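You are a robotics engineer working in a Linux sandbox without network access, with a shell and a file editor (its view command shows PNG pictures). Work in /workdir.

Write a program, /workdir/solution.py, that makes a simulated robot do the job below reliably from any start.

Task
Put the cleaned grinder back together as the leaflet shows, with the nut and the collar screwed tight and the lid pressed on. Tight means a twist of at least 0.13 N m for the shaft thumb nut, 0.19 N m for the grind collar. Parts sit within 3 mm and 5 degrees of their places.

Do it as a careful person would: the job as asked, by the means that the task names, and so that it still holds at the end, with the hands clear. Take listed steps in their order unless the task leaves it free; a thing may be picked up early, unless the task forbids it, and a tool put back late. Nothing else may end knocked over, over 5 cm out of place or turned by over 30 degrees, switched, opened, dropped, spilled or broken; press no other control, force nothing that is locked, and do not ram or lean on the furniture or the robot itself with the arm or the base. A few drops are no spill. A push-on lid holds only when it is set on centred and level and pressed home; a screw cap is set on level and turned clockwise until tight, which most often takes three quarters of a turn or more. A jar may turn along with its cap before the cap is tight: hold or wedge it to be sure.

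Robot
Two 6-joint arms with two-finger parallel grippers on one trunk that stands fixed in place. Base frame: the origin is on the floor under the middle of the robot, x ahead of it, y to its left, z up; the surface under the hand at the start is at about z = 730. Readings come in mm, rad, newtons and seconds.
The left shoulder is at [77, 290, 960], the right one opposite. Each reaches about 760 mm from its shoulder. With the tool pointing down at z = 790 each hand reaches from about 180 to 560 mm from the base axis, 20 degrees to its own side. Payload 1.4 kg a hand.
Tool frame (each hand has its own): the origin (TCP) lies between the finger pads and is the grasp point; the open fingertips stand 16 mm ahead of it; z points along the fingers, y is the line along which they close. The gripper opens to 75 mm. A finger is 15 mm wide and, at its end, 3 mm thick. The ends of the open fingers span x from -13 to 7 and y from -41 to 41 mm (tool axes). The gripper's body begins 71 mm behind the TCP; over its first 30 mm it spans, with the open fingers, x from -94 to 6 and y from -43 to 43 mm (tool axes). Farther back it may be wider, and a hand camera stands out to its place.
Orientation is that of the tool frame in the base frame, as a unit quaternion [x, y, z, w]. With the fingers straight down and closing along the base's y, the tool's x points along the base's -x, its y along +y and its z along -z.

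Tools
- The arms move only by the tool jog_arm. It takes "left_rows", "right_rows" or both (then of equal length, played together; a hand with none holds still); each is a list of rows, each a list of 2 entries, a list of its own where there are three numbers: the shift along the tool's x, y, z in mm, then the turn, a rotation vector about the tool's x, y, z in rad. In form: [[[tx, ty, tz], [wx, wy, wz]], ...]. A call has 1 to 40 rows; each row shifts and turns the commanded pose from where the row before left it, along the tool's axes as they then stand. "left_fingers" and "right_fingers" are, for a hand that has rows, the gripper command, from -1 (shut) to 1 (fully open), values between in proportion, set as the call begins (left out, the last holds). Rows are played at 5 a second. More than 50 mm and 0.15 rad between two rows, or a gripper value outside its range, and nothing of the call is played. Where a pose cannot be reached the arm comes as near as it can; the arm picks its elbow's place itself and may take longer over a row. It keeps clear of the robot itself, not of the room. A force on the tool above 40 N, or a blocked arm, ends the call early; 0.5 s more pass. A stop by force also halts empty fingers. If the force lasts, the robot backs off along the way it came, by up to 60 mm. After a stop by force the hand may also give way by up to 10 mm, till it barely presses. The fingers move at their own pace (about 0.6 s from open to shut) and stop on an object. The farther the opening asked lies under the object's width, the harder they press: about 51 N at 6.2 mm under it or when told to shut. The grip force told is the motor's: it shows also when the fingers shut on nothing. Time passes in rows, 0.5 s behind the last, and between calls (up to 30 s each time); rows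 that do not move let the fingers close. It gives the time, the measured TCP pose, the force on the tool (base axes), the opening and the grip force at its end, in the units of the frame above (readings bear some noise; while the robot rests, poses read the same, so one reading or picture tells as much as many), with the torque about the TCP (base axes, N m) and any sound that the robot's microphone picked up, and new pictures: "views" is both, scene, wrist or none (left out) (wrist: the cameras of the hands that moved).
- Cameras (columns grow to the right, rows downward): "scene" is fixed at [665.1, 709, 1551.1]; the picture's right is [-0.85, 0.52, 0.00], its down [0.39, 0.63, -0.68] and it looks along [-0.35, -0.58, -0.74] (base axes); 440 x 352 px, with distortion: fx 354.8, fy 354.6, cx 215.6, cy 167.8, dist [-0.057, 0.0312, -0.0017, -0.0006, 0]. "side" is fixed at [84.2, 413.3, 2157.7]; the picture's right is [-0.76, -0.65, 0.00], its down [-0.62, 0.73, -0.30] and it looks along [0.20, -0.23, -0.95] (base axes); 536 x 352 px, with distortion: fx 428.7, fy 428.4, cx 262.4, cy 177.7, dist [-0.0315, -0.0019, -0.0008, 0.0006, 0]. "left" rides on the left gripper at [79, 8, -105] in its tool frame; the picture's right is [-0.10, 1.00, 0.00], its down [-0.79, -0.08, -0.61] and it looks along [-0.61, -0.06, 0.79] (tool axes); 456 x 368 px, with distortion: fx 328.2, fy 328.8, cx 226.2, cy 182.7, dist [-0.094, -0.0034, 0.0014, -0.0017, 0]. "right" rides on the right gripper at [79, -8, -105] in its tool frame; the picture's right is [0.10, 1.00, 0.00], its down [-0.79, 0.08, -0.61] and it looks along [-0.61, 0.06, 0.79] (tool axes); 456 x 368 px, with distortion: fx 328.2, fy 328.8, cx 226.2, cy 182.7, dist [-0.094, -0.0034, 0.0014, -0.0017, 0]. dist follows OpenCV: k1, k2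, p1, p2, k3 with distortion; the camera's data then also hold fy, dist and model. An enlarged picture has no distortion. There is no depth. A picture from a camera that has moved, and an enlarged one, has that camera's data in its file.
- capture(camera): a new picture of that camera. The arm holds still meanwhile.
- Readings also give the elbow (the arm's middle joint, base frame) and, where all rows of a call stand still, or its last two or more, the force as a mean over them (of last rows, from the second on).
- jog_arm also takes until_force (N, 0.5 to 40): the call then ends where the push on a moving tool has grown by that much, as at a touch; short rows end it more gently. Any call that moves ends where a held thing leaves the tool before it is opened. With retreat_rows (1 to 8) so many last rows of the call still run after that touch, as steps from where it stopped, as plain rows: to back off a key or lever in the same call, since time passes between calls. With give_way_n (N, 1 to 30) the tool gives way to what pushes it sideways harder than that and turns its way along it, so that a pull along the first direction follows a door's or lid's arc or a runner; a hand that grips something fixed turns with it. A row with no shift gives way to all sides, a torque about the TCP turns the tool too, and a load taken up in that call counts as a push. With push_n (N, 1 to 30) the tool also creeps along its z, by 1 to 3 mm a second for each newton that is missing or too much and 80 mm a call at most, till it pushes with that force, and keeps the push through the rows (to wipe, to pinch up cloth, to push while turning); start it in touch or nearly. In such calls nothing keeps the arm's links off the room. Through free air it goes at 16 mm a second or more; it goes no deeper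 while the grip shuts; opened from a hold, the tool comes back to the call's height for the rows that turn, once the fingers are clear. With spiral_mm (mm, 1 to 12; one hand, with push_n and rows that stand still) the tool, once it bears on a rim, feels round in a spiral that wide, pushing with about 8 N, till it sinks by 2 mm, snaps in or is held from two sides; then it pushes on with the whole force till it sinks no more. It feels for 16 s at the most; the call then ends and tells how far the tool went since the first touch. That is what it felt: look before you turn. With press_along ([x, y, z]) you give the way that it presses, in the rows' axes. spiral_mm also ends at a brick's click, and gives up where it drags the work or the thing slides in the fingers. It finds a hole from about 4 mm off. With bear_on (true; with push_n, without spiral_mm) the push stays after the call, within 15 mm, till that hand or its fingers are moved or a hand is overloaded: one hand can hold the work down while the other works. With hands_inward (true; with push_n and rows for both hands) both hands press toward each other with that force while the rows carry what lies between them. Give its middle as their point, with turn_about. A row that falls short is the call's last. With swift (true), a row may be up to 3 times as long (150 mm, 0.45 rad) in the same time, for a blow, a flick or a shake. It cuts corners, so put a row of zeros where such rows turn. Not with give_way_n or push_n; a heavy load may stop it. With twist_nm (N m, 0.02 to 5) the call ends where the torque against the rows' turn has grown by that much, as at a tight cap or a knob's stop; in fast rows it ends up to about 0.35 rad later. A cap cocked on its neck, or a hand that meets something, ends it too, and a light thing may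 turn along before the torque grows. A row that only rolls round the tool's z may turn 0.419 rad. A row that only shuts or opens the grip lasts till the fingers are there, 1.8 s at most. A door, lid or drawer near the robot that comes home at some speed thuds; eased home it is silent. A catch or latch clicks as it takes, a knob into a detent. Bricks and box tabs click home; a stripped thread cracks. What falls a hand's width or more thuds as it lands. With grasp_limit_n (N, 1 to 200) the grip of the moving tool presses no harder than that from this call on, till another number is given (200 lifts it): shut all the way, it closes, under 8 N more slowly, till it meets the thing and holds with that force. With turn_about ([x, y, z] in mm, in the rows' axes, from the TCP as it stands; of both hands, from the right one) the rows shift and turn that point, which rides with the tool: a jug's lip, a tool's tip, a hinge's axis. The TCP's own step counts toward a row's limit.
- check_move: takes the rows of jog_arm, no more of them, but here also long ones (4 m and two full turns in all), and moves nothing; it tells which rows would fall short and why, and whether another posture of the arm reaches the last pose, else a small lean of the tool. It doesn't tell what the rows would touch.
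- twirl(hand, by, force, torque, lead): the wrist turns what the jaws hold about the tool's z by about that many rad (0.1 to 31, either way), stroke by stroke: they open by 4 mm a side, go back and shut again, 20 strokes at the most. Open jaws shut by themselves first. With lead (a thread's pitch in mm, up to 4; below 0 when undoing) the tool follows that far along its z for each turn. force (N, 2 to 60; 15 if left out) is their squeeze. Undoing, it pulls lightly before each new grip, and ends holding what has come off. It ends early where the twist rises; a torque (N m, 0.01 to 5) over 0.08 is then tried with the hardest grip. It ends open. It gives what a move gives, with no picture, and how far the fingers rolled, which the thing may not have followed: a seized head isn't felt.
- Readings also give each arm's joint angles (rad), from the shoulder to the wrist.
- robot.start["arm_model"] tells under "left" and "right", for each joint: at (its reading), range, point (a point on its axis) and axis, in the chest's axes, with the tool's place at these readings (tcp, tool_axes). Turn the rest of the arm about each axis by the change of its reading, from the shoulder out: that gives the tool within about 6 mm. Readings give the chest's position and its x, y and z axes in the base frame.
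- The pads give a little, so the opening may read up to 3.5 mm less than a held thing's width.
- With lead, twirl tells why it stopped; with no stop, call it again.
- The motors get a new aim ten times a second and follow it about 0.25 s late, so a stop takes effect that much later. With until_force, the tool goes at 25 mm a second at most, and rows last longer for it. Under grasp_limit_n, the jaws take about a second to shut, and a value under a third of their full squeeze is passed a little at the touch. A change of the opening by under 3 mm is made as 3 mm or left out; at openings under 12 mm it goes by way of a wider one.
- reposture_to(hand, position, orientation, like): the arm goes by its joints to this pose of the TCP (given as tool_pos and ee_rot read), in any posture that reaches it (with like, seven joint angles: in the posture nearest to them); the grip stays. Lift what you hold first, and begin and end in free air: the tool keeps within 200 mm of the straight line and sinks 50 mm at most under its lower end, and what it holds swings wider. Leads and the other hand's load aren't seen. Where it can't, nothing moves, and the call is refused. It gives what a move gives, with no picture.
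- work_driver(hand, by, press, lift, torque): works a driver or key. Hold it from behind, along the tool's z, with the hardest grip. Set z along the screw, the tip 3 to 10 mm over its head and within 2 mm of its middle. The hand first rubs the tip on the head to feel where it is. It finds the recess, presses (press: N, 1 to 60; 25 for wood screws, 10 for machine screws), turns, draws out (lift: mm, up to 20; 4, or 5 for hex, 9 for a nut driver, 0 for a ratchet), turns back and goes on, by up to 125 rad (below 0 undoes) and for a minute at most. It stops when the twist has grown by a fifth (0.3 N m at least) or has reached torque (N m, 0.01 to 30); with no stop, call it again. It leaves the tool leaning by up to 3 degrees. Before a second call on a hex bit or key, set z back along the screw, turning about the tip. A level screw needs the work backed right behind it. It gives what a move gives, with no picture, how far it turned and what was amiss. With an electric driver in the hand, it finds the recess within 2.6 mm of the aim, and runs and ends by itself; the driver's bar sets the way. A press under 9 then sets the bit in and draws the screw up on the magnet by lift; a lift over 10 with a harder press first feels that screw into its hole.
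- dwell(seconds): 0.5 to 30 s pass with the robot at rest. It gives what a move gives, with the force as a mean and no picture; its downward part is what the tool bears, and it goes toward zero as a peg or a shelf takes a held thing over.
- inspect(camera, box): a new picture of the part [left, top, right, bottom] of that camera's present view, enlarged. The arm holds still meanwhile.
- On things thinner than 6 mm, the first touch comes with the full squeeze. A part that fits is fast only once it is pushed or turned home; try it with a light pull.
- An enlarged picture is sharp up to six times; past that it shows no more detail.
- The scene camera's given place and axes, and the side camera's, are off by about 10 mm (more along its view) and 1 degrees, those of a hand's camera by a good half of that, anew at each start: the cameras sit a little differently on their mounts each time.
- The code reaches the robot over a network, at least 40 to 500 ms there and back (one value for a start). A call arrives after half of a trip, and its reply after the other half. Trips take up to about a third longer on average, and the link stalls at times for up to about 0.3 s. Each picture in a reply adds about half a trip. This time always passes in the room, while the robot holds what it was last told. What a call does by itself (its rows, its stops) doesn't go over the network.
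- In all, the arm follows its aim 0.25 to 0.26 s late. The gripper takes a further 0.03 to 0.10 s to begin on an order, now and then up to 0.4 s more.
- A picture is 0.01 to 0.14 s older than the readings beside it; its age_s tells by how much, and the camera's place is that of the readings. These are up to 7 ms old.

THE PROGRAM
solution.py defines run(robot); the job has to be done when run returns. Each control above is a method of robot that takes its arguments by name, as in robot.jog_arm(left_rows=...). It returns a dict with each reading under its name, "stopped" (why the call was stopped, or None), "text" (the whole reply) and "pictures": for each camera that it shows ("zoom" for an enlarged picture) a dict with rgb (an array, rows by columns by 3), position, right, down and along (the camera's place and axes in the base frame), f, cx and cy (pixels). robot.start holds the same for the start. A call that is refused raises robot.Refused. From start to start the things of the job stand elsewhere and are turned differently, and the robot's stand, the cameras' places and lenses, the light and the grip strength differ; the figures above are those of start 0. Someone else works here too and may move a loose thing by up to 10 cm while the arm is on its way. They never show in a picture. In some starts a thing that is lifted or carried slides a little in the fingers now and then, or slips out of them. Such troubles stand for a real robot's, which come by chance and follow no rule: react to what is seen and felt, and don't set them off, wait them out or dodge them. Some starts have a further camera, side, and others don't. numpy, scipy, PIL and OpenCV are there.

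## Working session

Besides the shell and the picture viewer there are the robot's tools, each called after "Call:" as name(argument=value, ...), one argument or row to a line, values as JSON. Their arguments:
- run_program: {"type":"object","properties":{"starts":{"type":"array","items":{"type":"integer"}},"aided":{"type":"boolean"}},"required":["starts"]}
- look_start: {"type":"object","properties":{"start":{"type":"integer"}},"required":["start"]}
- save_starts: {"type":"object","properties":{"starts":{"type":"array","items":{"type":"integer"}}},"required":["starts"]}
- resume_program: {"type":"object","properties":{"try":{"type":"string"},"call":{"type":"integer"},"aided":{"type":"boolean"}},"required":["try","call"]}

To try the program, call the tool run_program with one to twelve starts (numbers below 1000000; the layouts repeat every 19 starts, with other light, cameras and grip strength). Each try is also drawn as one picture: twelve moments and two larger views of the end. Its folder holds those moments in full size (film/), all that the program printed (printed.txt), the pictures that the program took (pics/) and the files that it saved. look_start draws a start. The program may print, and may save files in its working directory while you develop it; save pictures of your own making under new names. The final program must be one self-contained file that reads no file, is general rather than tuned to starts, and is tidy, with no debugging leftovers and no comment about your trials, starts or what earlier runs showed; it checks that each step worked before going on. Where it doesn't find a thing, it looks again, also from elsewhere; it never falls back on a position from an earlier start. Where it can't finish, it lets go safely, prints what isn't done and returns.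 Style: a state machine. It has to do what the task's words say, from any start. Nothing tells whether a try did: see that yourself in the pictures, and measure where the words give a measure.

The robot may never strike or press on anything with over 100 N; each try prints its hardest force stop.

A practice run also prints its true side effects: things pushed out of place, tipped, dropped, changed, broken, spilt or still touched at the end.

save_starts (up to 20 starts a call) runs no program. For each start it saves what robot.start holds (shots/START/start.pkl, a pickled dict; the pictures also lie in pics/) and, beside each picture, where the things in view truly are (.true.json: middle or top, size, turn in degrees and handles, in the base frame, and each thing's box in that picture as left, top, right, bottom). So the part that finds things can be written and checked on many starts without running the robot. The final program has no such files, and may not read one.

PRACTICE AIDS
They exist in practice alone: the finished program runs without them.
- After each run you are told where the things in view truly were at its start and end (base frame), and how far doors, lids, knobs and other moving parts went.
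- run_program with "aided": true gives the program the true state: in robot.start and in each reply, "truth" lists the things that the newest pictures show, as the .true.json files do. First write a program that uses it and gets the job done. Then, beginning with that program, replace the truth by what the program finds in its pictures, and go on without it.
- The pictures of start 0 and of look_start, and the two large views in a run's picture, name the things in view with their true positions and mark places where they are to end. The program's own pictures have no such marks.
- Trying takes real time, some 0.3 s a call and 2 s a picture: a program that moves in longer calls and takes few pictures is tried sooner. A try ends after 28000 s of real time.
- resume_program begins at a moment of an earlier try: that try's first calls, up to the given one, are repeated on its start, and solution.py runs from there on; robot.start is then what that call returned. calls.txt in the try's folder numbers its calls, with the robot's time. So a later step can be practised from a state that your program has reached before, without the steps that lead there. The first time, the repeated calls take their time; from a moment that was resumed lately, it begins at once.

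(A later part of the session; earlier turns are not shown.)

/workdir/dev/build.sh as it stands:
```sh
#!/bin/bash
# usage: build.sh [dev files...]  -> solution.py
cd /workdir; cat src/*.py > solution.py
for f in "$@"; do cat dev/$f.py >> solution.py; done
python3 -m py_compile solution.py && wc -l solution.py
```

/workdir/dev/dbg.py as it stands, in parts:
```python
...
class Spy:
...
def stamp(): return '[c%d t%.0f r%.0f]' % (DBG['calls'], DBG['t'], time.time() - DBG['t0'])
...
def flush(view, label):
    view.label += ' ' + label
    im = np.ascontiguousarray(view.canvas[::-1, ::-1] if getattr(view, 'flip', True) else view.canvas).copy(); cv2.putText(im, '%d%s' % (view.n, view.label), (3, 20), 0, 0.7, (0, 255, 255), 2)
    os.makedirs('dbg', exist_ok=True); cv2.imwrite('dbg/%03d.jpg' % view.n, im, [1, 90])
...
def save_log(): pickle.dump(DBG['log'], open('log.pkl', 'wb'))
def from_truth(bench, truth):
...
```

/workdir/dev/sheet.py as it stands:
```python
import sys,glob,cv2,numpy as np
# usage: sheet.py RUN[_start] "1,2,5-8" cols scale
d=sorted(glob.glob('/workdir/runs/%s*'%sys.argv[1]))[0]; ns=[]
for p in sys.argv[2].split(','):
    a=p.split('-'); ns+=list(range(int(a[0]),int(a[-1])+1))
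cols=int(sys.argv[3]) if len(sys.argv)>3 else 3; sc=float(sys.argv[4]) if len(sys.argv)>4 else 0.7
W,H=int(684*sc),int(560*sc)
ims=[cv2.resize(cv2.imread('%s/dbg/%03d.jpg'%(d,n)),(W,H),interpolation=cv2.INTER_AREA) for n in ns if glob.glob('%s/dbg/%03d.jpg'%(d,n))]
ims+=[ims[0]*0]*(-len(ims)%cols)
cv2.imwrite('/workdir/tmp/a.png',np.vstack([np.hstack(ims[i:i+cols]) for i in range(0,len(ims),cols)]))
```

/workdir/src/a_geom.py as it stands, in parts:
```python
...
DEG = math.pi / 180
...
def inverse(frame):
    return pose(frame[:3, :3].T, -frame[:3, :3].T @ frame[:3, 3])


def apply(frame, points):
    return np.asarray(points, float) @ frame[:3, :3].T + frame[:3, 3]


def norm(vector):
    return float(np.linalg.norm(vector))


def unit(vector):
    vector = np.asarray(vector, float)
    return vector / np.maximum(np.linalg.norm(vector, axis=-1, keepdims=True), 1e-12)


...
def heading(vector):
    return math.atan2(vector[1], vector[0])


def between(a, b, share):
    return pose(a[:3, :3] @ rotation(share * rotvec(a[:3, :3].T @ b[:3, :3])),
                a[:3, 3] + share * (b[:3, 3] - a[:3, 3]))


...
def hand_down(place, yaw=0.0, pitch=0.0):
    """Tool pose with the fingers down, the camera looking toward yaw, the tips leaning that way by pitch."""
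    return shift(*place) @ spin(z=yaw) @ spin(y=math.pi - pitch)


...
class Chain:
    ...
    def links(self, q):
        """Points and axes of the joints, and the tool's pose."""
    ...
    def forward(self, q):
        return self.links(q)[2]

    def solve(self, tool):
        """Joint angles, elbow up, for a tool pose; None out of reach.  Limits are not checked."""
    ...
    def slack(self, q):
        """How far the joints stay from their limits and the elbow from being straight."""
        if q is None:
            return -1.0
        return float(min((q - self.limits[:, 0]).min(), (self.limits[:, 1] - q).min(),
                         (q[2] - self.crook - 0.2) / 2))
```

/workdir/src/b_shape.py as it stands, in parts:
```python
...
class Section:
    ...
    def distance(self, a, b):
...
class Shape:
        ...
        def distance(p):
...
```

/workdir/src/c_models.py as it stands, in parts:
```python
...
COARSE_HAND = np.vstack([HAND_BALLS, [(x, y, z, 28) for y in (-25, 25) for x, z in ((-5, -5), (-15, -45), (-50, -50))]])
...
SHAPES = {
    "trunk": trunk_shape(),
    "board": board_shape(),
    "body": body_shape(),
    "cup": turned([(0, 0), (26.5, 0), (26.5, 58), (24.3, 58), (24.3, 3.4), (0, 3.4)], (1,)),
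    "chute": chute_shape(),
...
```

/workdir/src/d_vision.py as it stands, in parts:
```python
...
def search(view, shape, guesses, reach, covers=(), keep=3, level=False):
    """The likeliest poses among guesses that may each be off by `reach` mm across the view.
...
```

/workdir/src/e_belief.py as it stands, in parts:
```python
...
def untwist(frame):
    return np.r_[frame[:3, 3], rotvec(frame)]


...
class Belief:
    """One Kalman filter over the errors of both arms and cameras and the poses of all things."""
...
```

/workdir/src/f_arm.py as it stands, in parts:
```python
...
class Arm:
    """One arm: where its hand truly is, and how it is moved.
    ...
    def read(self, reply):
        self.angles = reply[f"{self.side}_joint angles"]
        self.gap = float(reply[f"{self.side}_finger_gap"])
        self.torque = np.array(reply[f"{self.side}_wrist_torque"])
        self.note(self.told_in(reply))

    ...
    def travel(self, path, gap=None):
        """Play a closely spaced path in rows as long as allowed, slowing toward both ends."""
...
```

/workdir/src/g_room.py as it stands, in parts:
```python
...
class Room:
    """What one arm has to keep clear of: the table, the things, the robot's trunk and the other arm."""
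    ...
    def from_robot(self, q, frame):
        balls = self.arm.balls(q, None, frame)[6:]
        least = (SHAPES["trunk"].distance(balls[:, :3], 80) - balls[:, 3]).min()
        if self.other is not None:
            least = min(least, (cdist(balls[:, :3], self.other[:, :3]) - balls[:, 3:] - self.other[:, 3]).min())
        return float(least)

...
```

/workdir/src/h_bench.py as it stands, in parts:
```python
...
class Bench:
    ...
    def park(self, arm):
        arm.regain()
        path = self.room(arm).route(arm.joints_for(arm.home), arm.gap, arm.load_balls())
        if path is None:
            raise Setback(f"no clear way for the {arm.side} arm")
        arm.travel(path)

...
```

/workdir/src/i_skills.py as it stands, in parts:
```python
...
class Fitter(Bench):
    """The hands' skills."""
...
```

Call:
run_program(
  starts=[7,11],
  aided=true,
)

```text
start 7: the program ran to its end; ended at 39 s after 14 calls; force stops 0; side effects: gr cup is still touched; picture: runs/016_start7/film.png
truly, at the start (base frame, mm): blue grinder body middle [313.0, -20.0, 827.0], turned -91.0 degrees; catch cup middle [318.0, 86.0, 769.0], turned -47.0 degrees; grinder chute middle [207.0, 203.0, 757.0], turned 138.0 degrees; brass sweeper middle [211.0, 424.0, 736.0], turned 117.0 degrees; cone burr middle [363.0, 276.0, 748.0], turned -31.0 degrees; white spacer middle [325.0, 355.0, 750.0], turned -91.0 degrees; carrier spring middle [417.0, 77.0, 747.0], turned -23.0 degrees; carrier spring middle [279.0, 237.0, 747.0], turned 149.0 degrees; carrier spring middle [391.0, 110.0, 747.0], turned 26.0 degrees; red burr carrier middle [349.0, 179.0, 752.0], turned -88.0 degrees; ring burr middle [348.0, 426.0, 741.0], turned -57.0 degrees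; orange bean guard middle [182.0, -314.0, 755.0], turned -90.0 degrees; blue hopper middle [266.0, -391.0, 758.0], turned 19.0 degrees; rubber bellows middle [420.0, -240.0, 759.0], turned -74.0 degrees; shaft thumb nut middle [422.0, 291.0, 746.0], turned -173.0 degrees; grind collar middle [280.0, -165.0, 762.0], turned 176.0 degrees
truly, at the end (base frame, mm): blue grinder body middle [313.0, -20.0, 827.0], turned -91.0 degrees; catch cup middle [262.0, -21.0, 817.0], turned -98.0 degrees; grinder chute middle [207.0, 203.0, 757.0], turned 138.0 degrees; brass sweeper middle [211.0, 424.0, 736.0], turned 117.0 degrees; cone burr middle [363.0, 276.0, 748.0], turned -31.0 degrees; white spacer middle [325.0, 355.0, 750.0], turned -91.0 degrees; carrier spring middle [417.0, 77.0, 747.0], turned -23.0 degrees; carrier spring middle [279.0, 237.0, 747.0], turned 149.0 degrees; carrier spring middle [391.0, 110.0, 747.0], turned 26.0 degrees; red burr carrier middle [349.0, 179.0, 752.0], turned -88.0 degrees; ring burr middle [348.0, 426.0, 741.0], turned -57.0 degrees; orange bean guard middle [182.0, -314.0, 755.0], turned -90.0 degrees; blue hopper middle [266.0, -391.0, 758.0], turned 19.0 degrees; rubber bellows middle [420.0, -240.0, 759.0], turned -74.0 degrees; shaft thumb nut middle [422.0, 291.0, 746.0], turned -173.0 degrees; grind collar middle [280.0, -165.0, 762.0], turned 176.0 degrees
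   pic1 l fingers 0.92/197 moved(cam) [-4.8  1.5  1.4] 
   pic2 r fingers 0.92/200 moved(cam) [2.3 1.6 5.6] 
   pic3 l body 0.73/1801 moved(cam) [-3.  -2.6  4.5] err [ 1.2 -1.6 -0. ] tilt 0.0/0
== cup [c3 t6 r11] plan 6.3s ('right', np.float64(0.6), 67, 'pitch 15', 'pad', array([ 0.,  0., 48.]))
   pic4 r cup 0.79/556 moved(cam) [4.6 7.7 3.5] err [-1.3  0.7 -0. ] tilt 0.0/0
   take miss [-0.92  0.28 -0.56]
   gap 53.2
   pic5 r cup 0.76/479 moved(cam) [ 0.2 -0.3 -0. ] err [-1.9  1.2  0.5] tilt 1.0/1
   pic6 r body 0.83/626 moved(cam) [ 3.  -1.  -0.4] err [ 0.4 -0.1 -0. ] tilt 0.0/0
   pic6 r cup 0.75/478 moved(cam) [-0.   0.  -0.2] err [-0.5  0.3  1.1] tilt 0.3/1
   [14 jog_arm] left hand out of reach, approached as far as the arm can: row 9 (row 9: the arm would meet the other arm; short by 33.0 mm and 0.122 rad) 
SETBACK the left arm was stopped: out of reach
[c14 t39 r35]

start 11: the program ran to its end; ended at 51 s after 29 calls; force stops 0; side effects: none; picture: runs/016_start11/film.png
truly, at the start (base frame, mm): blue grinder body middle [377.0, -5.0, 827.0], turned -90.0 degrees; catch cup middle [352.0, 194.0, 769.0], turned -95.0 degrees; grinder chute middle [494.0, -8.0, 757.0], turned 177.0 degrees; brass sweeper middle [221.0, 369.0, 741.0], turned 139.0 degrees; cone burr middle [314.0, 322.0, 748.0], turned -79.0 degrees; white spacer middle [380.0, 370.0, 750.0], turned -90.0 degrees; carrier spring middle [339.0, 262.0, 747.0], turned -48.0 degrees; carrier spring middle [455.0, 119.0, 747.0], turned 48.0 degrees; carrier spring middle [389.0, 141.0, 747.0], turned -172.0 degrees; red burr carrier middle [482.0, 179.0, 752.0], turned -169.0 degrees; ring burr middle [492.0, 410.0, 751.0], turned -111.0 degrees; orange bean guard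 middle [227.0, -267.0, 751.0], turned 127.0 degrees; blue hopper middle [357.0, -307.0, 758.0], turned -165.0 degrees; rubber bellows middle [435.0, -216.0, 759.0], turned 87.0 degrees; shaft thumb nut middle [222.0, 292.0, 736.0], turned -46.0 degrees; grind collar middle [328.0, -134.0, 762.0], turned -72.0 degrees
truly, at the end (base frame, mm): blue grinder body middle [377.0, -5.0, 827.0], turned -90.0 degrees; catch cup middle [326.0, -6.0, 793.0], turned -69.0 degrees; grinder chute middle [494.0, -8.0, 757.0], turned 177.0 degrees; brass sweeper middle [221.0, 369.0, 741.0], turned 139.0 degrees; cone burr middle [314.0, 322.0, 748.0], turned -79.0 degrees; white spacer middle [380.0, 370.0, 750.0], turned -90.0 degrees; carrier spring middle [339.0, 262.0, 747.0], turned -48.0 degrees; carrier spring middle [455.0, 119.0, 747.0], turned 48.0 degrees; carrier spring middle [389.0, 141.0, 747.0], turned -172.0 degrees; red burr carrier middle [482.0, 179.0, 752.0], turned -169.0 degrees; ring burr middle [492.0, 410.0, 751.0], turned -111.0 degrees; orange bean guard middle [227.0, -267.0, 751.0], turned 127.0 degrees; blue hopper middle [357.0, -307.0, 758.0], turned -165.0 degrees; rubber bellows middle [435.0, -216.0, 759.0], turned 87.0 degrees; shaft thumb nut middle [222.0, 292.0, 736.0], turned -46.0 degrees; grind collar middle [328.0, -134.0, 762.0], turned -72.0 degrees
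  pic7 l body 0.78/486 moved(cam) [-1.2 -0.1 -0.6] err [-0.1 -3.4 -0. ] tilt 0.0/0
   pic7 l cup 0.68/475 moved(cam) [-0.   0.  -0.1] err [-1.7 -4.   1.3] tilt 0.4/1
   pic8 r body 0.66/632 moved(cam) [ 8.2 14.5  3. ] err [-2.1 -1.6 -0.1] tilt 0.0/0
   pic8 r cup 0.77/334 moved(cam) [-0.5 -0.7  2.3] err [-2.8 -1.5  1. ] tilt 0.7/1
   hover (array([-3.44,  0.65,  5.99]), 0.012883371732177245) bias [ 0.08 -2.17  0.57] sd [0.15 0.19 0.23 0.   0.   0.04]
   insert miss [ 1.31 -0.06 -3.61] drop 1.0
   pic9 l body 0.77/507 moved(cam) [ 0.  -0.1  0.3] err [-1.7 -2.1 -0.1] tilt 0.0/0
   pic9 l cup 0.68/478 moved(cam) [ 0.  -0.1 -0.1] err [-2.7 -1.6  0.1] tilt 0.5/1
   pic10 r body 0.51/395 moved(cam) [ 0.4  0.3 -1. ] err [-1.7 -3.3 -0.1] tilt 0.0/0
   pic10 r cup 0.67/345 moved(cam) [-0.3  0.2 -0.2] err [-2.3 -2.3  0.2] tilt 0.7/1
   down [-0.37 -0.88  5.19] 0.012575726969209371
   pic11 l body 0.76/505 moved(cam) [-0.   0.1  0.1] err [-1.5 -2.9 -0.1] tilt 0.0/0
   pic11 l cup 0.70/475 moved(cam) [-0.  -0.  -0.1] err [-3.4 -2.4  1.1] tilt 0.5/0
   pic12 r body 0.54/391 moved(cam) [ 0.1  0.1 -0.4] err [-1.4 -3.5 -0.1] tilt 0.0/0
   pic12 r cup 0.64/352 moved(cam) [-0.3 -0.   0. ] err [-3.  -2.7  1.1] tilt 0.7/0
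   hover (array([-0.02, -0.84,  7.08]), 0.011667370937052562) bias [ 0.43 -2.27  0.53] sd [0.14 0.16 0.17 0.   0.   0.04]
   insert miss [ 1.07  0.44 -0.38] drop 1.0
   pic13 l body 0.73/483 moved(cam) [0.2 0.4 0.4] err [-1.2 -3.2 -0.1] tilt 0.0/0
   pic13 l cup 0.77/477 moved(cam) [ 0.  -0.1 -0.8] err [-3.3 -2.3  1.2] tilt 0.6/0
   pic14 r body 0.54/354 moved(cam) [ 0.2  0.2 -0.4] err [-1.3 -3.5 -0.1] tilt 0.0/0
   pic14 r cup 0.59/352 moved(cam) [-0.6 -0.3  0.2] err [-2.7 -2.5  0.8] tilt 0.7/0
   down [ 0.7  -1.64  1.75] 0.0120839439717634
   pic15 l body 0.75/437 moved(cam) [0.8 0.6 0.6] err [-1.3 -3.  -0.1] tilt 0.0/0
   pic15 l cup 0.72/523 moved(cam) [-0.5  0.7 -2.1] err [-2.6 -1.9  0.7] tilt 0.3/0
   pic16 r body 0.54/364 moved(cam) [-0.6 -0.1 -0.1] err [-1.3 -3.2 -0.1] tilt 0.0/0
   pic16 r cup 0.69/454 moved(cam) [-0.5  0.1 -0. ] err [-2.1 -2.   0.7] tilt 0.5/0
   seated (array([ 0.47, -1.03,  1.69]), 0.009093999729200337)
== sweeper [c28 t46 r50] plan 0.6s ('left', np.float64(0.84), 31.2, 'pitch 15', 'pad', array([ 0. ,  0. , 10.2]))
   [29 jog_arm] left hand out of reach, approached as far as the arm can: row 15 (row 15: the arm would meet the robot's body; short by 5.0 mm and 0.0 rad) 
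SETBACK the left arm was stopped: out of reach
[c29 t51 r52]
```

```bash
cd /workdir; ls -la --time-style=full-iso runs/016*/printed.txt runs/016*/solution.py
```

```text
-rw-r--r-- 1 agent agent  3173 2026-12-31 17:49:22.535187086 +0000 runs/016_start11/printed.txt
-rw-r--r-- 1 agent agent 79098 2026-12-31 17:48:29.551843129 +0000 runs/016_start11/solution.py
-rw-r--r-- 1 agent agent   888 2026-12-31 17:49:05.385040959 +0000 runs/016_start7/printed.txt
-rw-r--r-- 1 agent agent 79098 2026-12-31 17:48:29.639794692 +0000 runs/016_start7/solution.py
```

```bash
cd /workdir; python3 dev/sheet.py 016_start11 7,8,13,16 2 1
```

```text
(no output)
```

View /workdir/tmp/a.png

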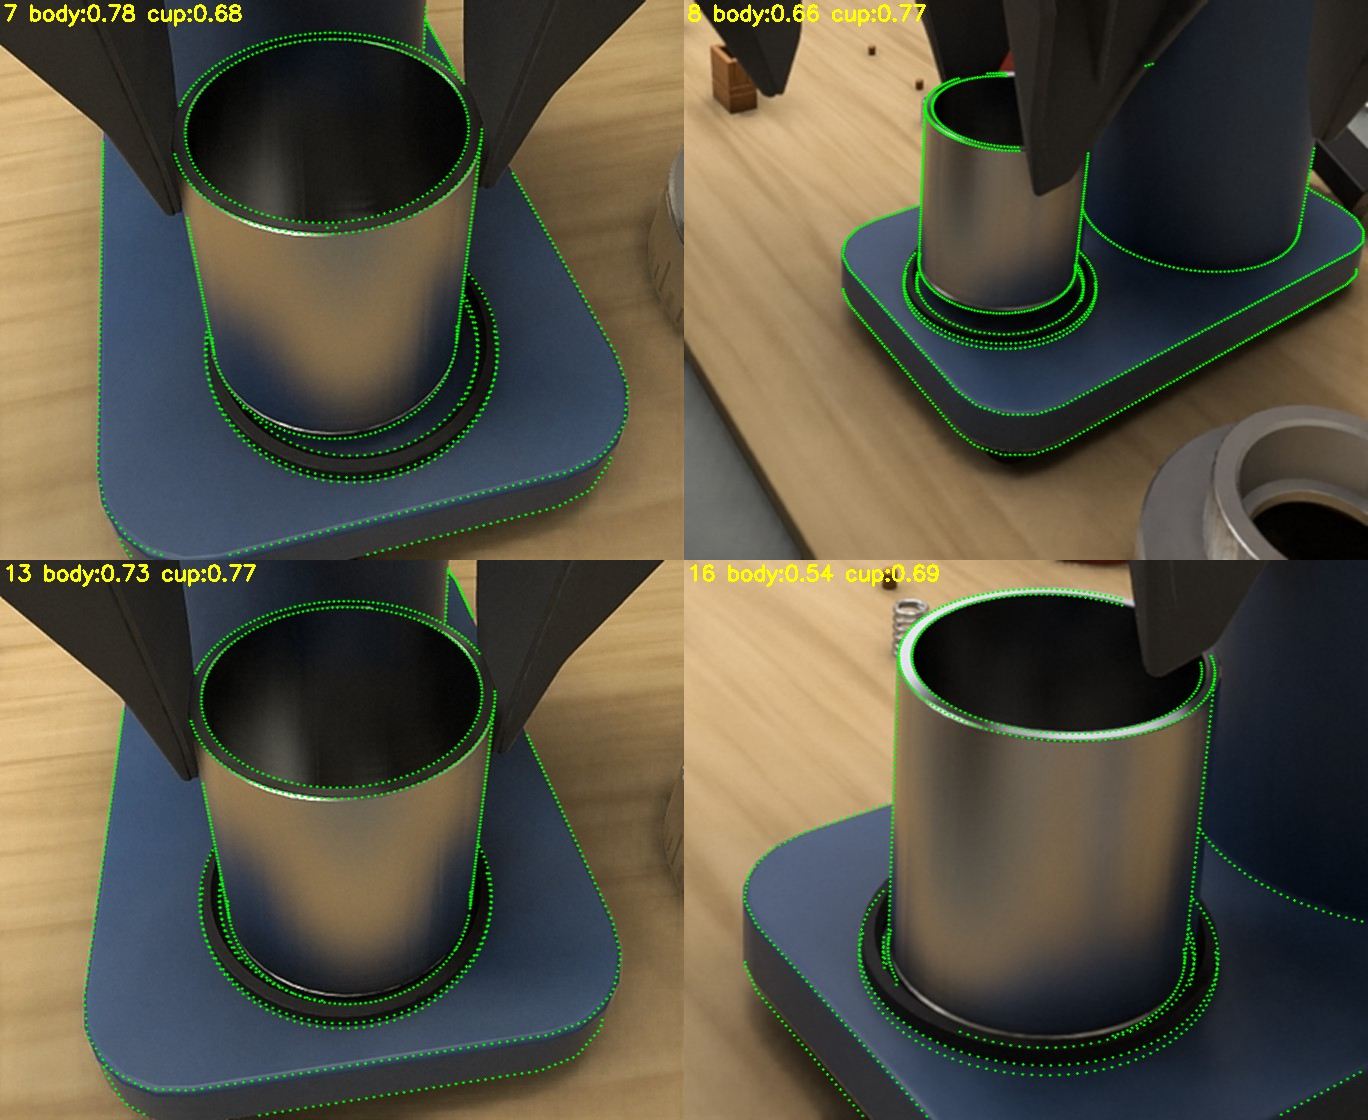

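```bash
cd /workdir; cat > dev/e_self.py <<'E'

import re
def probe(robot, arm, frames):
    rows = []; c = arm.aim
    for P in frames:
        d = untwist(inverse(c) @ P); rows.append([d[:3].tolist(), d[3:].tolist()]); c = P
    try: t = robot.check_move(**{arm.side + '_rows': rows}).get(arm.side + ' hand would fall short')
    except robot.Refused as e: return None, str(e)
    if not t: return len(frames), ''
    return int(re.search(r'row (\d+)', t)[1]) - 1, t[:160]
def work(robot):
    b = Fitter(robot); L, R = b.arms; rng = np.random.default_rng(0); rec = []
    T = from_truth(b, robot.start['truth'])
    b.park(R); b.travel(L, hand_down((400, 330, 950), 0, .3))
    ok = lambda F: L.chain.slack(L.chain.solve(F)) > 0.05
    n = 0
    while n < 170:
        y = rng.uniform(0, 560); z = rng.uniform(745, 830) if rng.random() < .7 else rng.uniform(830, 1000); yaw = heading(np.array([250, y]) - (60, 300)) + rng.uniform(-1.9, 1.9); p = rng.uniform(-25, 45) * DEG
        fr = [hand_down((x, y, z), yaw, p) for x in np.arange(330, 135, -5)]
        fr = list(itertools.takewhile(ok, fr))
        if len(fr) < 20: continue
        n += 1; i, t = probe(robot, L, fr); rec.append(dict(kind='trunk', fr=fr, i=i, t=t, qr=R.q, gl=L.gap, gr=R.gap))
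    for P in (hand_down((380, -20, 960), .7, .26), hand_down((330, -110, 960), .3, .6), hand_down((400, 0, 1000), 1.3, .5), hand_down((300, 0, 950), .6, 0)):
        R.travel(np.linspace(R.q, R.chain.solve(P), 20), 75 if P[2, 3] > 990 else 30); n = 0
        room = Room(L, [], R.balls(R.q))
        while n < 70:
            balls = R.balls(R.q)[6:]; tgt = balls[rng.integers(len(balls)), :3] + rng.normal(0, 60, 3)
            yaw = heading(tgt - L.chain.base) + rng.uniform(-1.5, 1.5); p = rng.uniform(-10, 45) * DEG; d = unit(rng.normal(0, 1, 3) + (0, 1.2, 0))
            fr = [hand_down(tgt + d * s, yaw, p) for s in np.arange(330, 0, -5.)]
            cl = [room.from_robot(L.chain.solve(F), F) if ok(F) else np.nan for F in fr]
            k = [j for j, c in enumerate(cl) if c > 70]
            if not k or not (np.nanmin(cl) < -10): continue
            k = k[-1]; fr = list(itertools.takewhile(ok, fr[k:k + 40]))
            if len(fr) < 18 or fr[-1][2, 3] < 800: continue
            n += 1; i, t = probe(robot, L, fr); rec.append(dict(kind='arm', fr=fr, i=i, t=t, qr=R.q, gl=L.gap, gr=R.gap))
    pickle.dump(rec, open('probe.pkl', 'wb'))
E
dev/build.sh dbg e_common e_self
```

```text
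1635 solution.py
```

Call:
run_program(
  starts=[11],
  aided=true,
)

```text
start 11: the simulator could not run this start; take another
```

```bash
cd /workdir; cat > dev/load.py <<'E'
import glob,pickle,sys,time
for f in sorted(glob.glob('/workdir/src/*.py')): exec(compile(open(f).read(),f,'exec'))
np.set_printoptions(precision=2,suppress=True,linewidth=200)
def getlog(n): return pickle.load(open(sorted(glob.glob('/workdir/runs/%s*'%n))[0]+'/log.pkl','rb'))
E
cat > dev/m_self.py <<'E'
exec(open('/workdir/dev/load.py').read())
import collections,re
rec=pickle.load(open(glob.glob('/workdir/runs/017*')[0]+'/probe.pkl','rb'))
class Rb: start=pickle.load(open('/workdir/shots/11/start.pkl','rb'))
B=Belief(); L=Arm(Rb,'left',B); R=Arm(Rb,'right',B)
print(collections.Counter((r['kind'],re.sub(r'.*?row \d+: ','',r['t']).split(';')[0],r['i']==0) for r in rec))
def names(): return ['u%d'%i for i in range(6)]+['f%d'%i for i in range(5)]+['w']+[str(b[:3].astype(int)) for b in COARSE_HAND]
N=names()
for kind in ('trunk','arm'):
    out=[]
    for r in rec:
        if r['kind']!=kind or not r['i'] or 'meet' not in r['t']: continue
        F=between(r['fr'][r['i']-1],r['fr'][r['i']],0.5); q=L.chain.solve(F); b=L.balls(q,None,F)
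        if 'other arm' in r['t']:
            o=R.balls(r['qr'],None,R.chain.forward(r['qr'])); D=cdist(b[:,:3],o[:,:3])-b[:,3:]-o[:,3]; i,j=np.unravel_index(D.argmin(),D.shape); out.append((D.min(),N[i],N[j]))
        else:
            D=SHAPES['trunk'].distance(b[6:,:3],150)-b[6:,3]; out.append((D.min(),N[6+D.argmin()],str(b[6+D.argmin(),:3].astype(int))))
    d=np.array([o[0] for o in out]); print(kind,len(d),np.percentile(d,[0,5,25,50,75,95,100]))
    g=collections.defaultdict(list)
    for o in out:
        g[o[1]].append(o[0])
        if kind=='arm': g[o[2]].append(o[0])
    for k,v in g.items(): print('   ',k,len(v),np.percentile(v,[0,50,100]).round())
E
python3 dev/m_self.py
```

```text
Traceback (most recent call last):
  File "/workdir/dev/m_self.py", line 3, in <module>
    rec=pickle.load(open(glob.glob('/workdir/runs/017*')[0]+'/probe.pkl','rb'))
                    ~~~~^^^^^^^^^^^^^^^^^^^^^^^^^^^^^^^^^^^^^^^^^^^^^^^^^^^^^^
FileNotFoundError: [Errno 2] No such file or directory: '/workdir/runs/017_start11/probe.pkl'
```

```bash
cd /workdir; ls -la runs/017*; tail -5 runs/017*/printed.txt; tail -3 runs/017*/calls.txt; ps aux --sort=-%cpu | head -5
```

```text
total 112
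drwxr-xr-x  5 agent agent  4096 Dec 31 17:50 .
drwxr-xr-x 21 agent agent  4096 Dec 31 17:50 ..
drwxr-xr-x  2 agent agent 12288 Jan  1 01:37 .link
drwxr-xr-x  2 agent agent  4096 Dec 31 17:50 dbg
drwxr-xr-x  2 agent agent  4096 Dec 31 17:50 pics
-rw-r--r--  1 agent agent   112 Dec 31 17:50 printed.txt
-rw-r--r--  1 agent agent 80472 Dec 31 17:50 solution.py
   pic1 l fingers 0.91/189 moved(cam) [ 1.9 -3.7  0.3] 
   pic2 r fingers 0.89/189 moved(cam) [-0.8 -0.9 -3.7] 
USER       PID %CPU %MEM    VSZ   RSS TTY      STAT START   TIME COMMAND
root         1  0.1  0.3  64928 12988 ?        S<Ll  2026   1:13 /process_api --firecracker-init --addr 0.0.0.0:2024 --max-ws-buffer-size 32768 --block-local-connections --log-vsock-port 5002 --control-vsock-port 5001 --listen-vsock-port 2024 --tcp-readiness-only --auth-required
root        41  0.0  0.0      0     0 ?        S     2026   0:04 [kcompactd0]
root      1733  0.0  0.0      0     0 ?        I     2026   0:02 [kworker/0:2-cgroup_pidlist_destroy]tail: cannot open 'runs/017*/calls.txt' for reading: No such file or directory
```

```bash
cd /workdir; cat > dev/e_common.py <<'E'

LIMIT = 600
class Timeout(BaseException): pass
def watchdog(seconds):
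    import threading, signal, sys
    def hard():
        print('WATCHDOG hard exit'); sys.stdout.flush(); os._exit(3)
    t = threading.Timer(seconds + 60, hard); t.daemon = True; t.start()
    try:
        def h(*a): raise Timeout()
        signal.signal(signal.SIGALRM, h); signal.alarm(int(seconds))
    except ValueError: print('no alarm')
    return t
def run(robot):
    t = watchdog(LIMIT); robot = Spy(robot)
    try: work(robot)
    except (Exception, Timeout): print(traceback.format_exc()[-1500:])
    save_log(); print(stamp()); t.cancel()
E
python3 - <<'E'
p='/workdir/dev/e_self.py'; s=open(p).read()
s=s.replace("    while n < 170:","    for _ in range(600):\n        if n >= 170: break")
s=s.replace("        while n < 70:","        for _ in range(500):\n            if n >= 70: break")
s=s.replace("cl = [room.from_robot(L.chain.solve(F), F) if ok(F) else np.nan for F in fr]","cl = [apart(F) if ok(F) else np.nan for F in fr]")
s=s.replace("        room = Room(L, [], R.balls(R.q))\n","""        o = R.balls(R.q); pickle.dump(rec, open('probe.pkl', 'wb')); print(len(rec), stamp())
        def apart(F):
            a = L.balls(L.chain.solve(F), None, F); return (cdist(a[:, :3], o[:, :3]) - a[:, 3:] - o[:, 3]).min()
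""")
open(p,'w').write(s)
E
sed -i 's/017\*/018*/' dev/m_self.py; dev/build.sh dbg e_common e_self
```

```text
1651 solution.py
```

Call:
run_program(
  starts=[11],
  aided=true,
)

```text
start 11: the program ran to its end; ended at 77 s after 456 calls; force stops 0; side effects: none; picture: runs/018_start11/film.png
truly, at the start (base frame, mm): blue grinder body middle [377.0, -5.0, 827.0], turned -90.0 degrees; catch cup middle [352.0, 194.0, 769.0], turned -95.0 degrees; grinder chute middle [494.0, -8.0, 757.0], turned 177.0 degrees; brass sweeper middle [221.0, 369.0, 741.0], turned 139.0 degrees; cone burr middle [314.0, 322.0, 748.0], turned -79.0 degrees; white spacer middle [380.0, 370.0, 750.0], turned -90.0 degrees; carrier spring middle [339.0, 262.0, 747.0], turned -48.0 degrees; carrier spring middle [455.0, 119.0, 747.0], turned 48.0 degrees; carrier spring middle [389.0, 141.0, 747.0], turned -172.0 degrees; red burr carrier middle [482.0, 179.0, 752.0], turned -169.0 degrees; ring burr middle [492.0, 410.0, 751.0], turned -111.0 degrees; orange bean guard middle [227.0, -267.0, 751.0], turned 127.0 degrees; blue hopper middle [357.0, -307.0, 758.0], turned -165.0 degrees; rubber bellows middle [435.0, -216.0, 759.0], turned 87.0 degrees; shaft thumb nut middle [222.0, 292.0, 736.0], turned -46.0 degrees; grind collar middle [328.0, -134.0, 762.0], turned -72.0 degrees
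truly, at the end (base frame, mm): blue grinder body middle [377.0, -5.0, 827.0], turned -90.0 degrees; catch cup middle [352.0, 194.0, 769.0], turned -95.0 degrees; grinder chute middle [494.0, -8.0, 757.0], turned 177.0 degrees; brass sweeper middle [221.0, 369.0, 741.0], turned 139.0 degrees; cone burr middle [314.0, 322.0, 748.0], turned -79.0 degrees; white spacer middle [380.0, 370.0, 750.0], turned -90.0 degrees; carrier spring middle [339.0, 262.0, 747.0], turned -48.0 degrees; carrier spring middle [455.0, 119.0, 747.0], turned 48.0 degrees; carrier spring middle [389.0, 141.0, 747.0], turned -172.0 degrees; red burr carrier middle [482.0, 179.0, 752.0], turned -169.0 degrees; ring burr middle [492.0, 410.0, 751.0], turned -111.0 degrees; orange bean guard middle [227.0, -267.0, 751.0], turned 127.0 degrees; blue hopper middle [357.0, -307.0, 758.0], turned -165.0 degrees; rubber bellows middle [435.0, -216.0, 759.0], turned 87.0 degrees; shaft thumb nut middle [222.0, 292.0, 736.0], turned -46.0 degrees; grind collar middle [328.0, -134.0, 762.0], turned -72.0 degrees
   pic1 l fingers 0.91/189 moved(cam) [ 1.9 -3.7  0.3] 
   pic2 r fingers 0.89/189 moved(cam) [-0.8 -0.9 -3.7] 
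170 [c173 t28 r48]
240 [c244 t40 r73]
310 [c315 t54 r97]
380 [c386 t67 r122]
[c456 t67 r149]
```

```bash
cd /workdir; python3 dev/m_self.py
```

```text
Counter({('arm', 'the arm would meet the other arm', False): 239, ('trunk', "the arm would meet the robot's body", False): 125, ('trunk', '', False): 41, ('arm', '', False): 23, ('arm', "the arm would meet the robot's body", True): 11, ('trunk', 'the arm would meet the rob', False): 2, ('trunk', "the arm would meet the robot's b", False): 2, ('arm', 'row 1, 2, 3, 4, 5, 6, 7, 8, 9, 10, 11, 12, 13, 14, 15, 16, 17, 18, 19, 20, 21, 22, 23, 24, 25, 26, 27, 28, 29, 30, 31, 32, 33, 34, 35, 36, 37, 38, 39, 40 (row 1', True): 2, ('arm', 'the arm would meet the other', False): 1, ('arm', 'the arm would meet', True): 1, ('arm', 'the arm would meet the other arm', True): 1, ('arm', 'the arm wo', False): 1, ('arm', 'the arm would meet the', True): 1})
trunk 129 [-30.75 -10.72   4.14  11.89  17.73  23.94  30.88]
    [  82    0 -110] 46 [-31.   6.  20.]
    [ -6  44 -86] 6 [-13.  13.  17.]
    [-5 25 -5] 19 [-21.  13.  24.]
    [ -5 -25  -5] 25 [-3.  9. 24.]
    [-80 -44 -86] 6 [12. 15. 19.]
    [-30  44 -86] 4 [16. 22. 26.]
    [-55  44 -86] 1 [10. 10. 10.]
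    [-50  25 -50] 3 [-0. 14. 22.]
    [-50 -25 -50] 7 [10. 20. 24.]
    [-30 -44 -86] 2 [ 7. 14. 21.]
    [ -6 -44 -86] 8 [10. 18. 31.]
    [-15 -25 -45] 2 [26. 27. 29.]
arm 240 [-49.96 -35.31 -20.54  -4.68   7.99  20.02 108.  ]
    [-80  44 -86] 78 [-35.  -5.  27.]
    [-80 -44 -86] 34 [-38.  -1.  27.]
    [-55  44 -86] 20 [-43. -16.   4.]
    w 82 [-23.   5.  30.]
    [-50  25 -50] 38 [-47. -15.  12.]
    [ -85    0 -118] 27 [-38.  -9.  15.]
    [ -6  44 -86] 20 [-24.  -5.  13.]
    [-50 -25 -50] 33 [-50. -20.  23.]
    [ -5 -25  -5] 24 [-21.   6.  30.]
    f0 1 [108. 108. 108.]
    [ 200  233 1232] 1 [108. 108. 108.]
    [-5 25 -5] 18 [-38.  -8.  20.]
    [ -6 -44 -86] 12 [-36.  -7.  20.]
    [-55 -44 -86] 11 [-37. -17.  23.]
    f2 5 [-10.  11.  13.]
    [-80   0 -86] 6 [-37. -21.  -4.]
    f3 6 [-21.  10.  16.]
    [  50    0 -132] 3 [-15.  -9.  12.]
    f4 9 [ 4. 12. 27.]
    [-30 -44 -86] 9 [-31.  -9.  25.]
    [-15  25 -45] 5 [-50. -26.  -6.]
    [-80  22 -86] 13 [-32. -27.  19.]
    [-30  44 -86] 7 [-28. -13.   7.]
    f1 1 [-15. -15. -15.]
    [-15 -25 -45] 2 [-31. -18.  -6.]
    [-30 -22 -86] 1 [-35. -35. -35.]
    [  82    0 -110] 10 [-41.  -1.  13.]
    [ -44    0 -150] 1 [10. 10. 10.]
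    [-55  22 -86] 1 [-27. -27. -27.]
    [-80 -22 -86] 2 [-35. -22.  -8.]
```

```bash
cd /workdir; cat > dev/m_self2.py <<'E'
exec(open('/workdir/dev/load.py').read())
from scipy import optimize
rec=pickle.load(open(glob.glob('/workdir/runs/018*')[0]+'/probe.pkl','rb'))
class Rb: start=pickle.load(open('/workdir/shots/11/start.pkl','rb'))
B=Belief(); L=Arm(Rb,'left',B); R=Arm(Rb,'right',B)
def linkpts(ch,q):
    P,A,T=ch.links(q); return np.vstack([np.linspace(P[2],P[3],7),P[4],apply(T,ch.wrist)])
tr=[];ar=[]
for r in rec:
    if not r['i']: continue
    hit=r['i']<len(r['fr'])
    if hit and 'meet' not in r['t']: continue
    F=between(r['fr'][r['i']-1],r['fr'][r['i']],0.5) if hit else r['fr'][-1]; q=L.chain.solve(F)
    if r['kind']=='trunk': tr.append((F,hit))
    elif 'rob' not in r['t']: ar.append((F,linkpts(L.chain,q),R.chain.forward(r['qr']),linkpts(R.chain,r['qr']),hit))
TF=np.array([t[0] for t in tr]); th=np.array([t[1] for t in tr])
AF,AP,BF,BP,ah=[np.array([a[k] for a in ar]) for k in range(5)]
H0=np.array([(2,36,8,10),(-12,42,-30,15),(-5,42,-75,20),(-75,42,-80,20),(-44,0,-100,35),(-44,0,-150,35),(75,8,-105,25),(85,8,-115,25),(30,0,-140,20),(-40,45,-55,15)],float)
def unpack(x):
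    H=x[:len(H0)*4].reshape(-1,4); H=np.vstack([H,H*(1,-1,1,1)]); return H,x[len(H0)*4:]
def world(F,H): return np.einsum('nij,kj->nki',F[:,:3,:3],H[:,:3])+F[:,None,:3,3]
def dist(x):
    H,(X,Z,Y,cr,cz,m,rf,r3,r4,r5)=unpack(x); W=world(TF,H)
    d=np.stack([W[...,0]-X,np.abs(W[...,1])-Y,W[...,2]-Z],-1); box=np.linalg.norm(np.maximum(d,0),axis=-1)+np.minimum(d.max(-1),0)
    d=np.stack([np.hypot(W[...,0]-60,W[...,1]-300)-cr,W[...,2]-cz],-1); cyl=np.linalg.norm(np.maximum(d,0),axis=-1)+np.minimum(d.max(-1),0)
    dt=(np.minimum(box,cyl)-H[:,3]).min(1)
    rad=np.r_[[rf]*6,r3,r4,r5,H[:,3]]; a=np.concatenate([AP,world(AF,H)],1); b=np.concatenate([BP,world(BF,H)],1)
    da=(np.linalg.norm(a[:,:,None]-b[:,None],axis=-1)-rad[:,None]-rad).min((1,2))-m
    return dt,da
x0=np.r_[H0.ravel(),150,855,450,48,1030,15,40,40,40,35]
def res(x):
    dt,da=dist(x); return np.r_[np.where(th,dt,np.minimum(dt,0)),np.where(ah,da,np.minimum(da,0)),0.08*(x-x0)]
best=None
for k in range(4):
    s=optimize.least_squares(res,x0+np.random.default_rng(k).normal(0,6,len(x0))*(k>0),loss='soft_l1',f_scale=3,max_nfev=60)
    print(s.cost)
    if best is None or s.cost<best.cost: best=s
H,rest=unpack(best.x); print(H[:len(H0)].round(),rest.round())
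dt,da=dist(best.x); print(np.percentile(dt[th],[0,5,25,50,75,95,100]),np.percentile(da[ah],[0,5,25,50,75,95,99,100]))
E
timeout 500 python3 dev/m_self2.py
```

```text
3781.998058378621
3896.1438618400734
4166.567734366443
4032.4806948897567
[[  -9.   39.    9.   19.]
 [   5.   56.  -40.   12.]
 [ -20.   63.  -70.   14.]
 [ -74.   52.  -58.   19.]
 [ -33.   -8. -110.   11.]
 [ -35.    5. -140.   37.]
 [  90.   16. -112.   13.]
 [  71.   13. -107.   17.]
 [  32.    5. -140.   17.]
 [ -35.   55.  -31.   13.]] [ 156.  850.  423.   51. 1012.  -14.   47.   64.   55.   32.]
[-20.9   -7.84  -2.5   -0.13   3.41   6.83  14.57] [-20.74 -12.55  -4.75   0.3    4.43  13.74  22.99  25.07]
```

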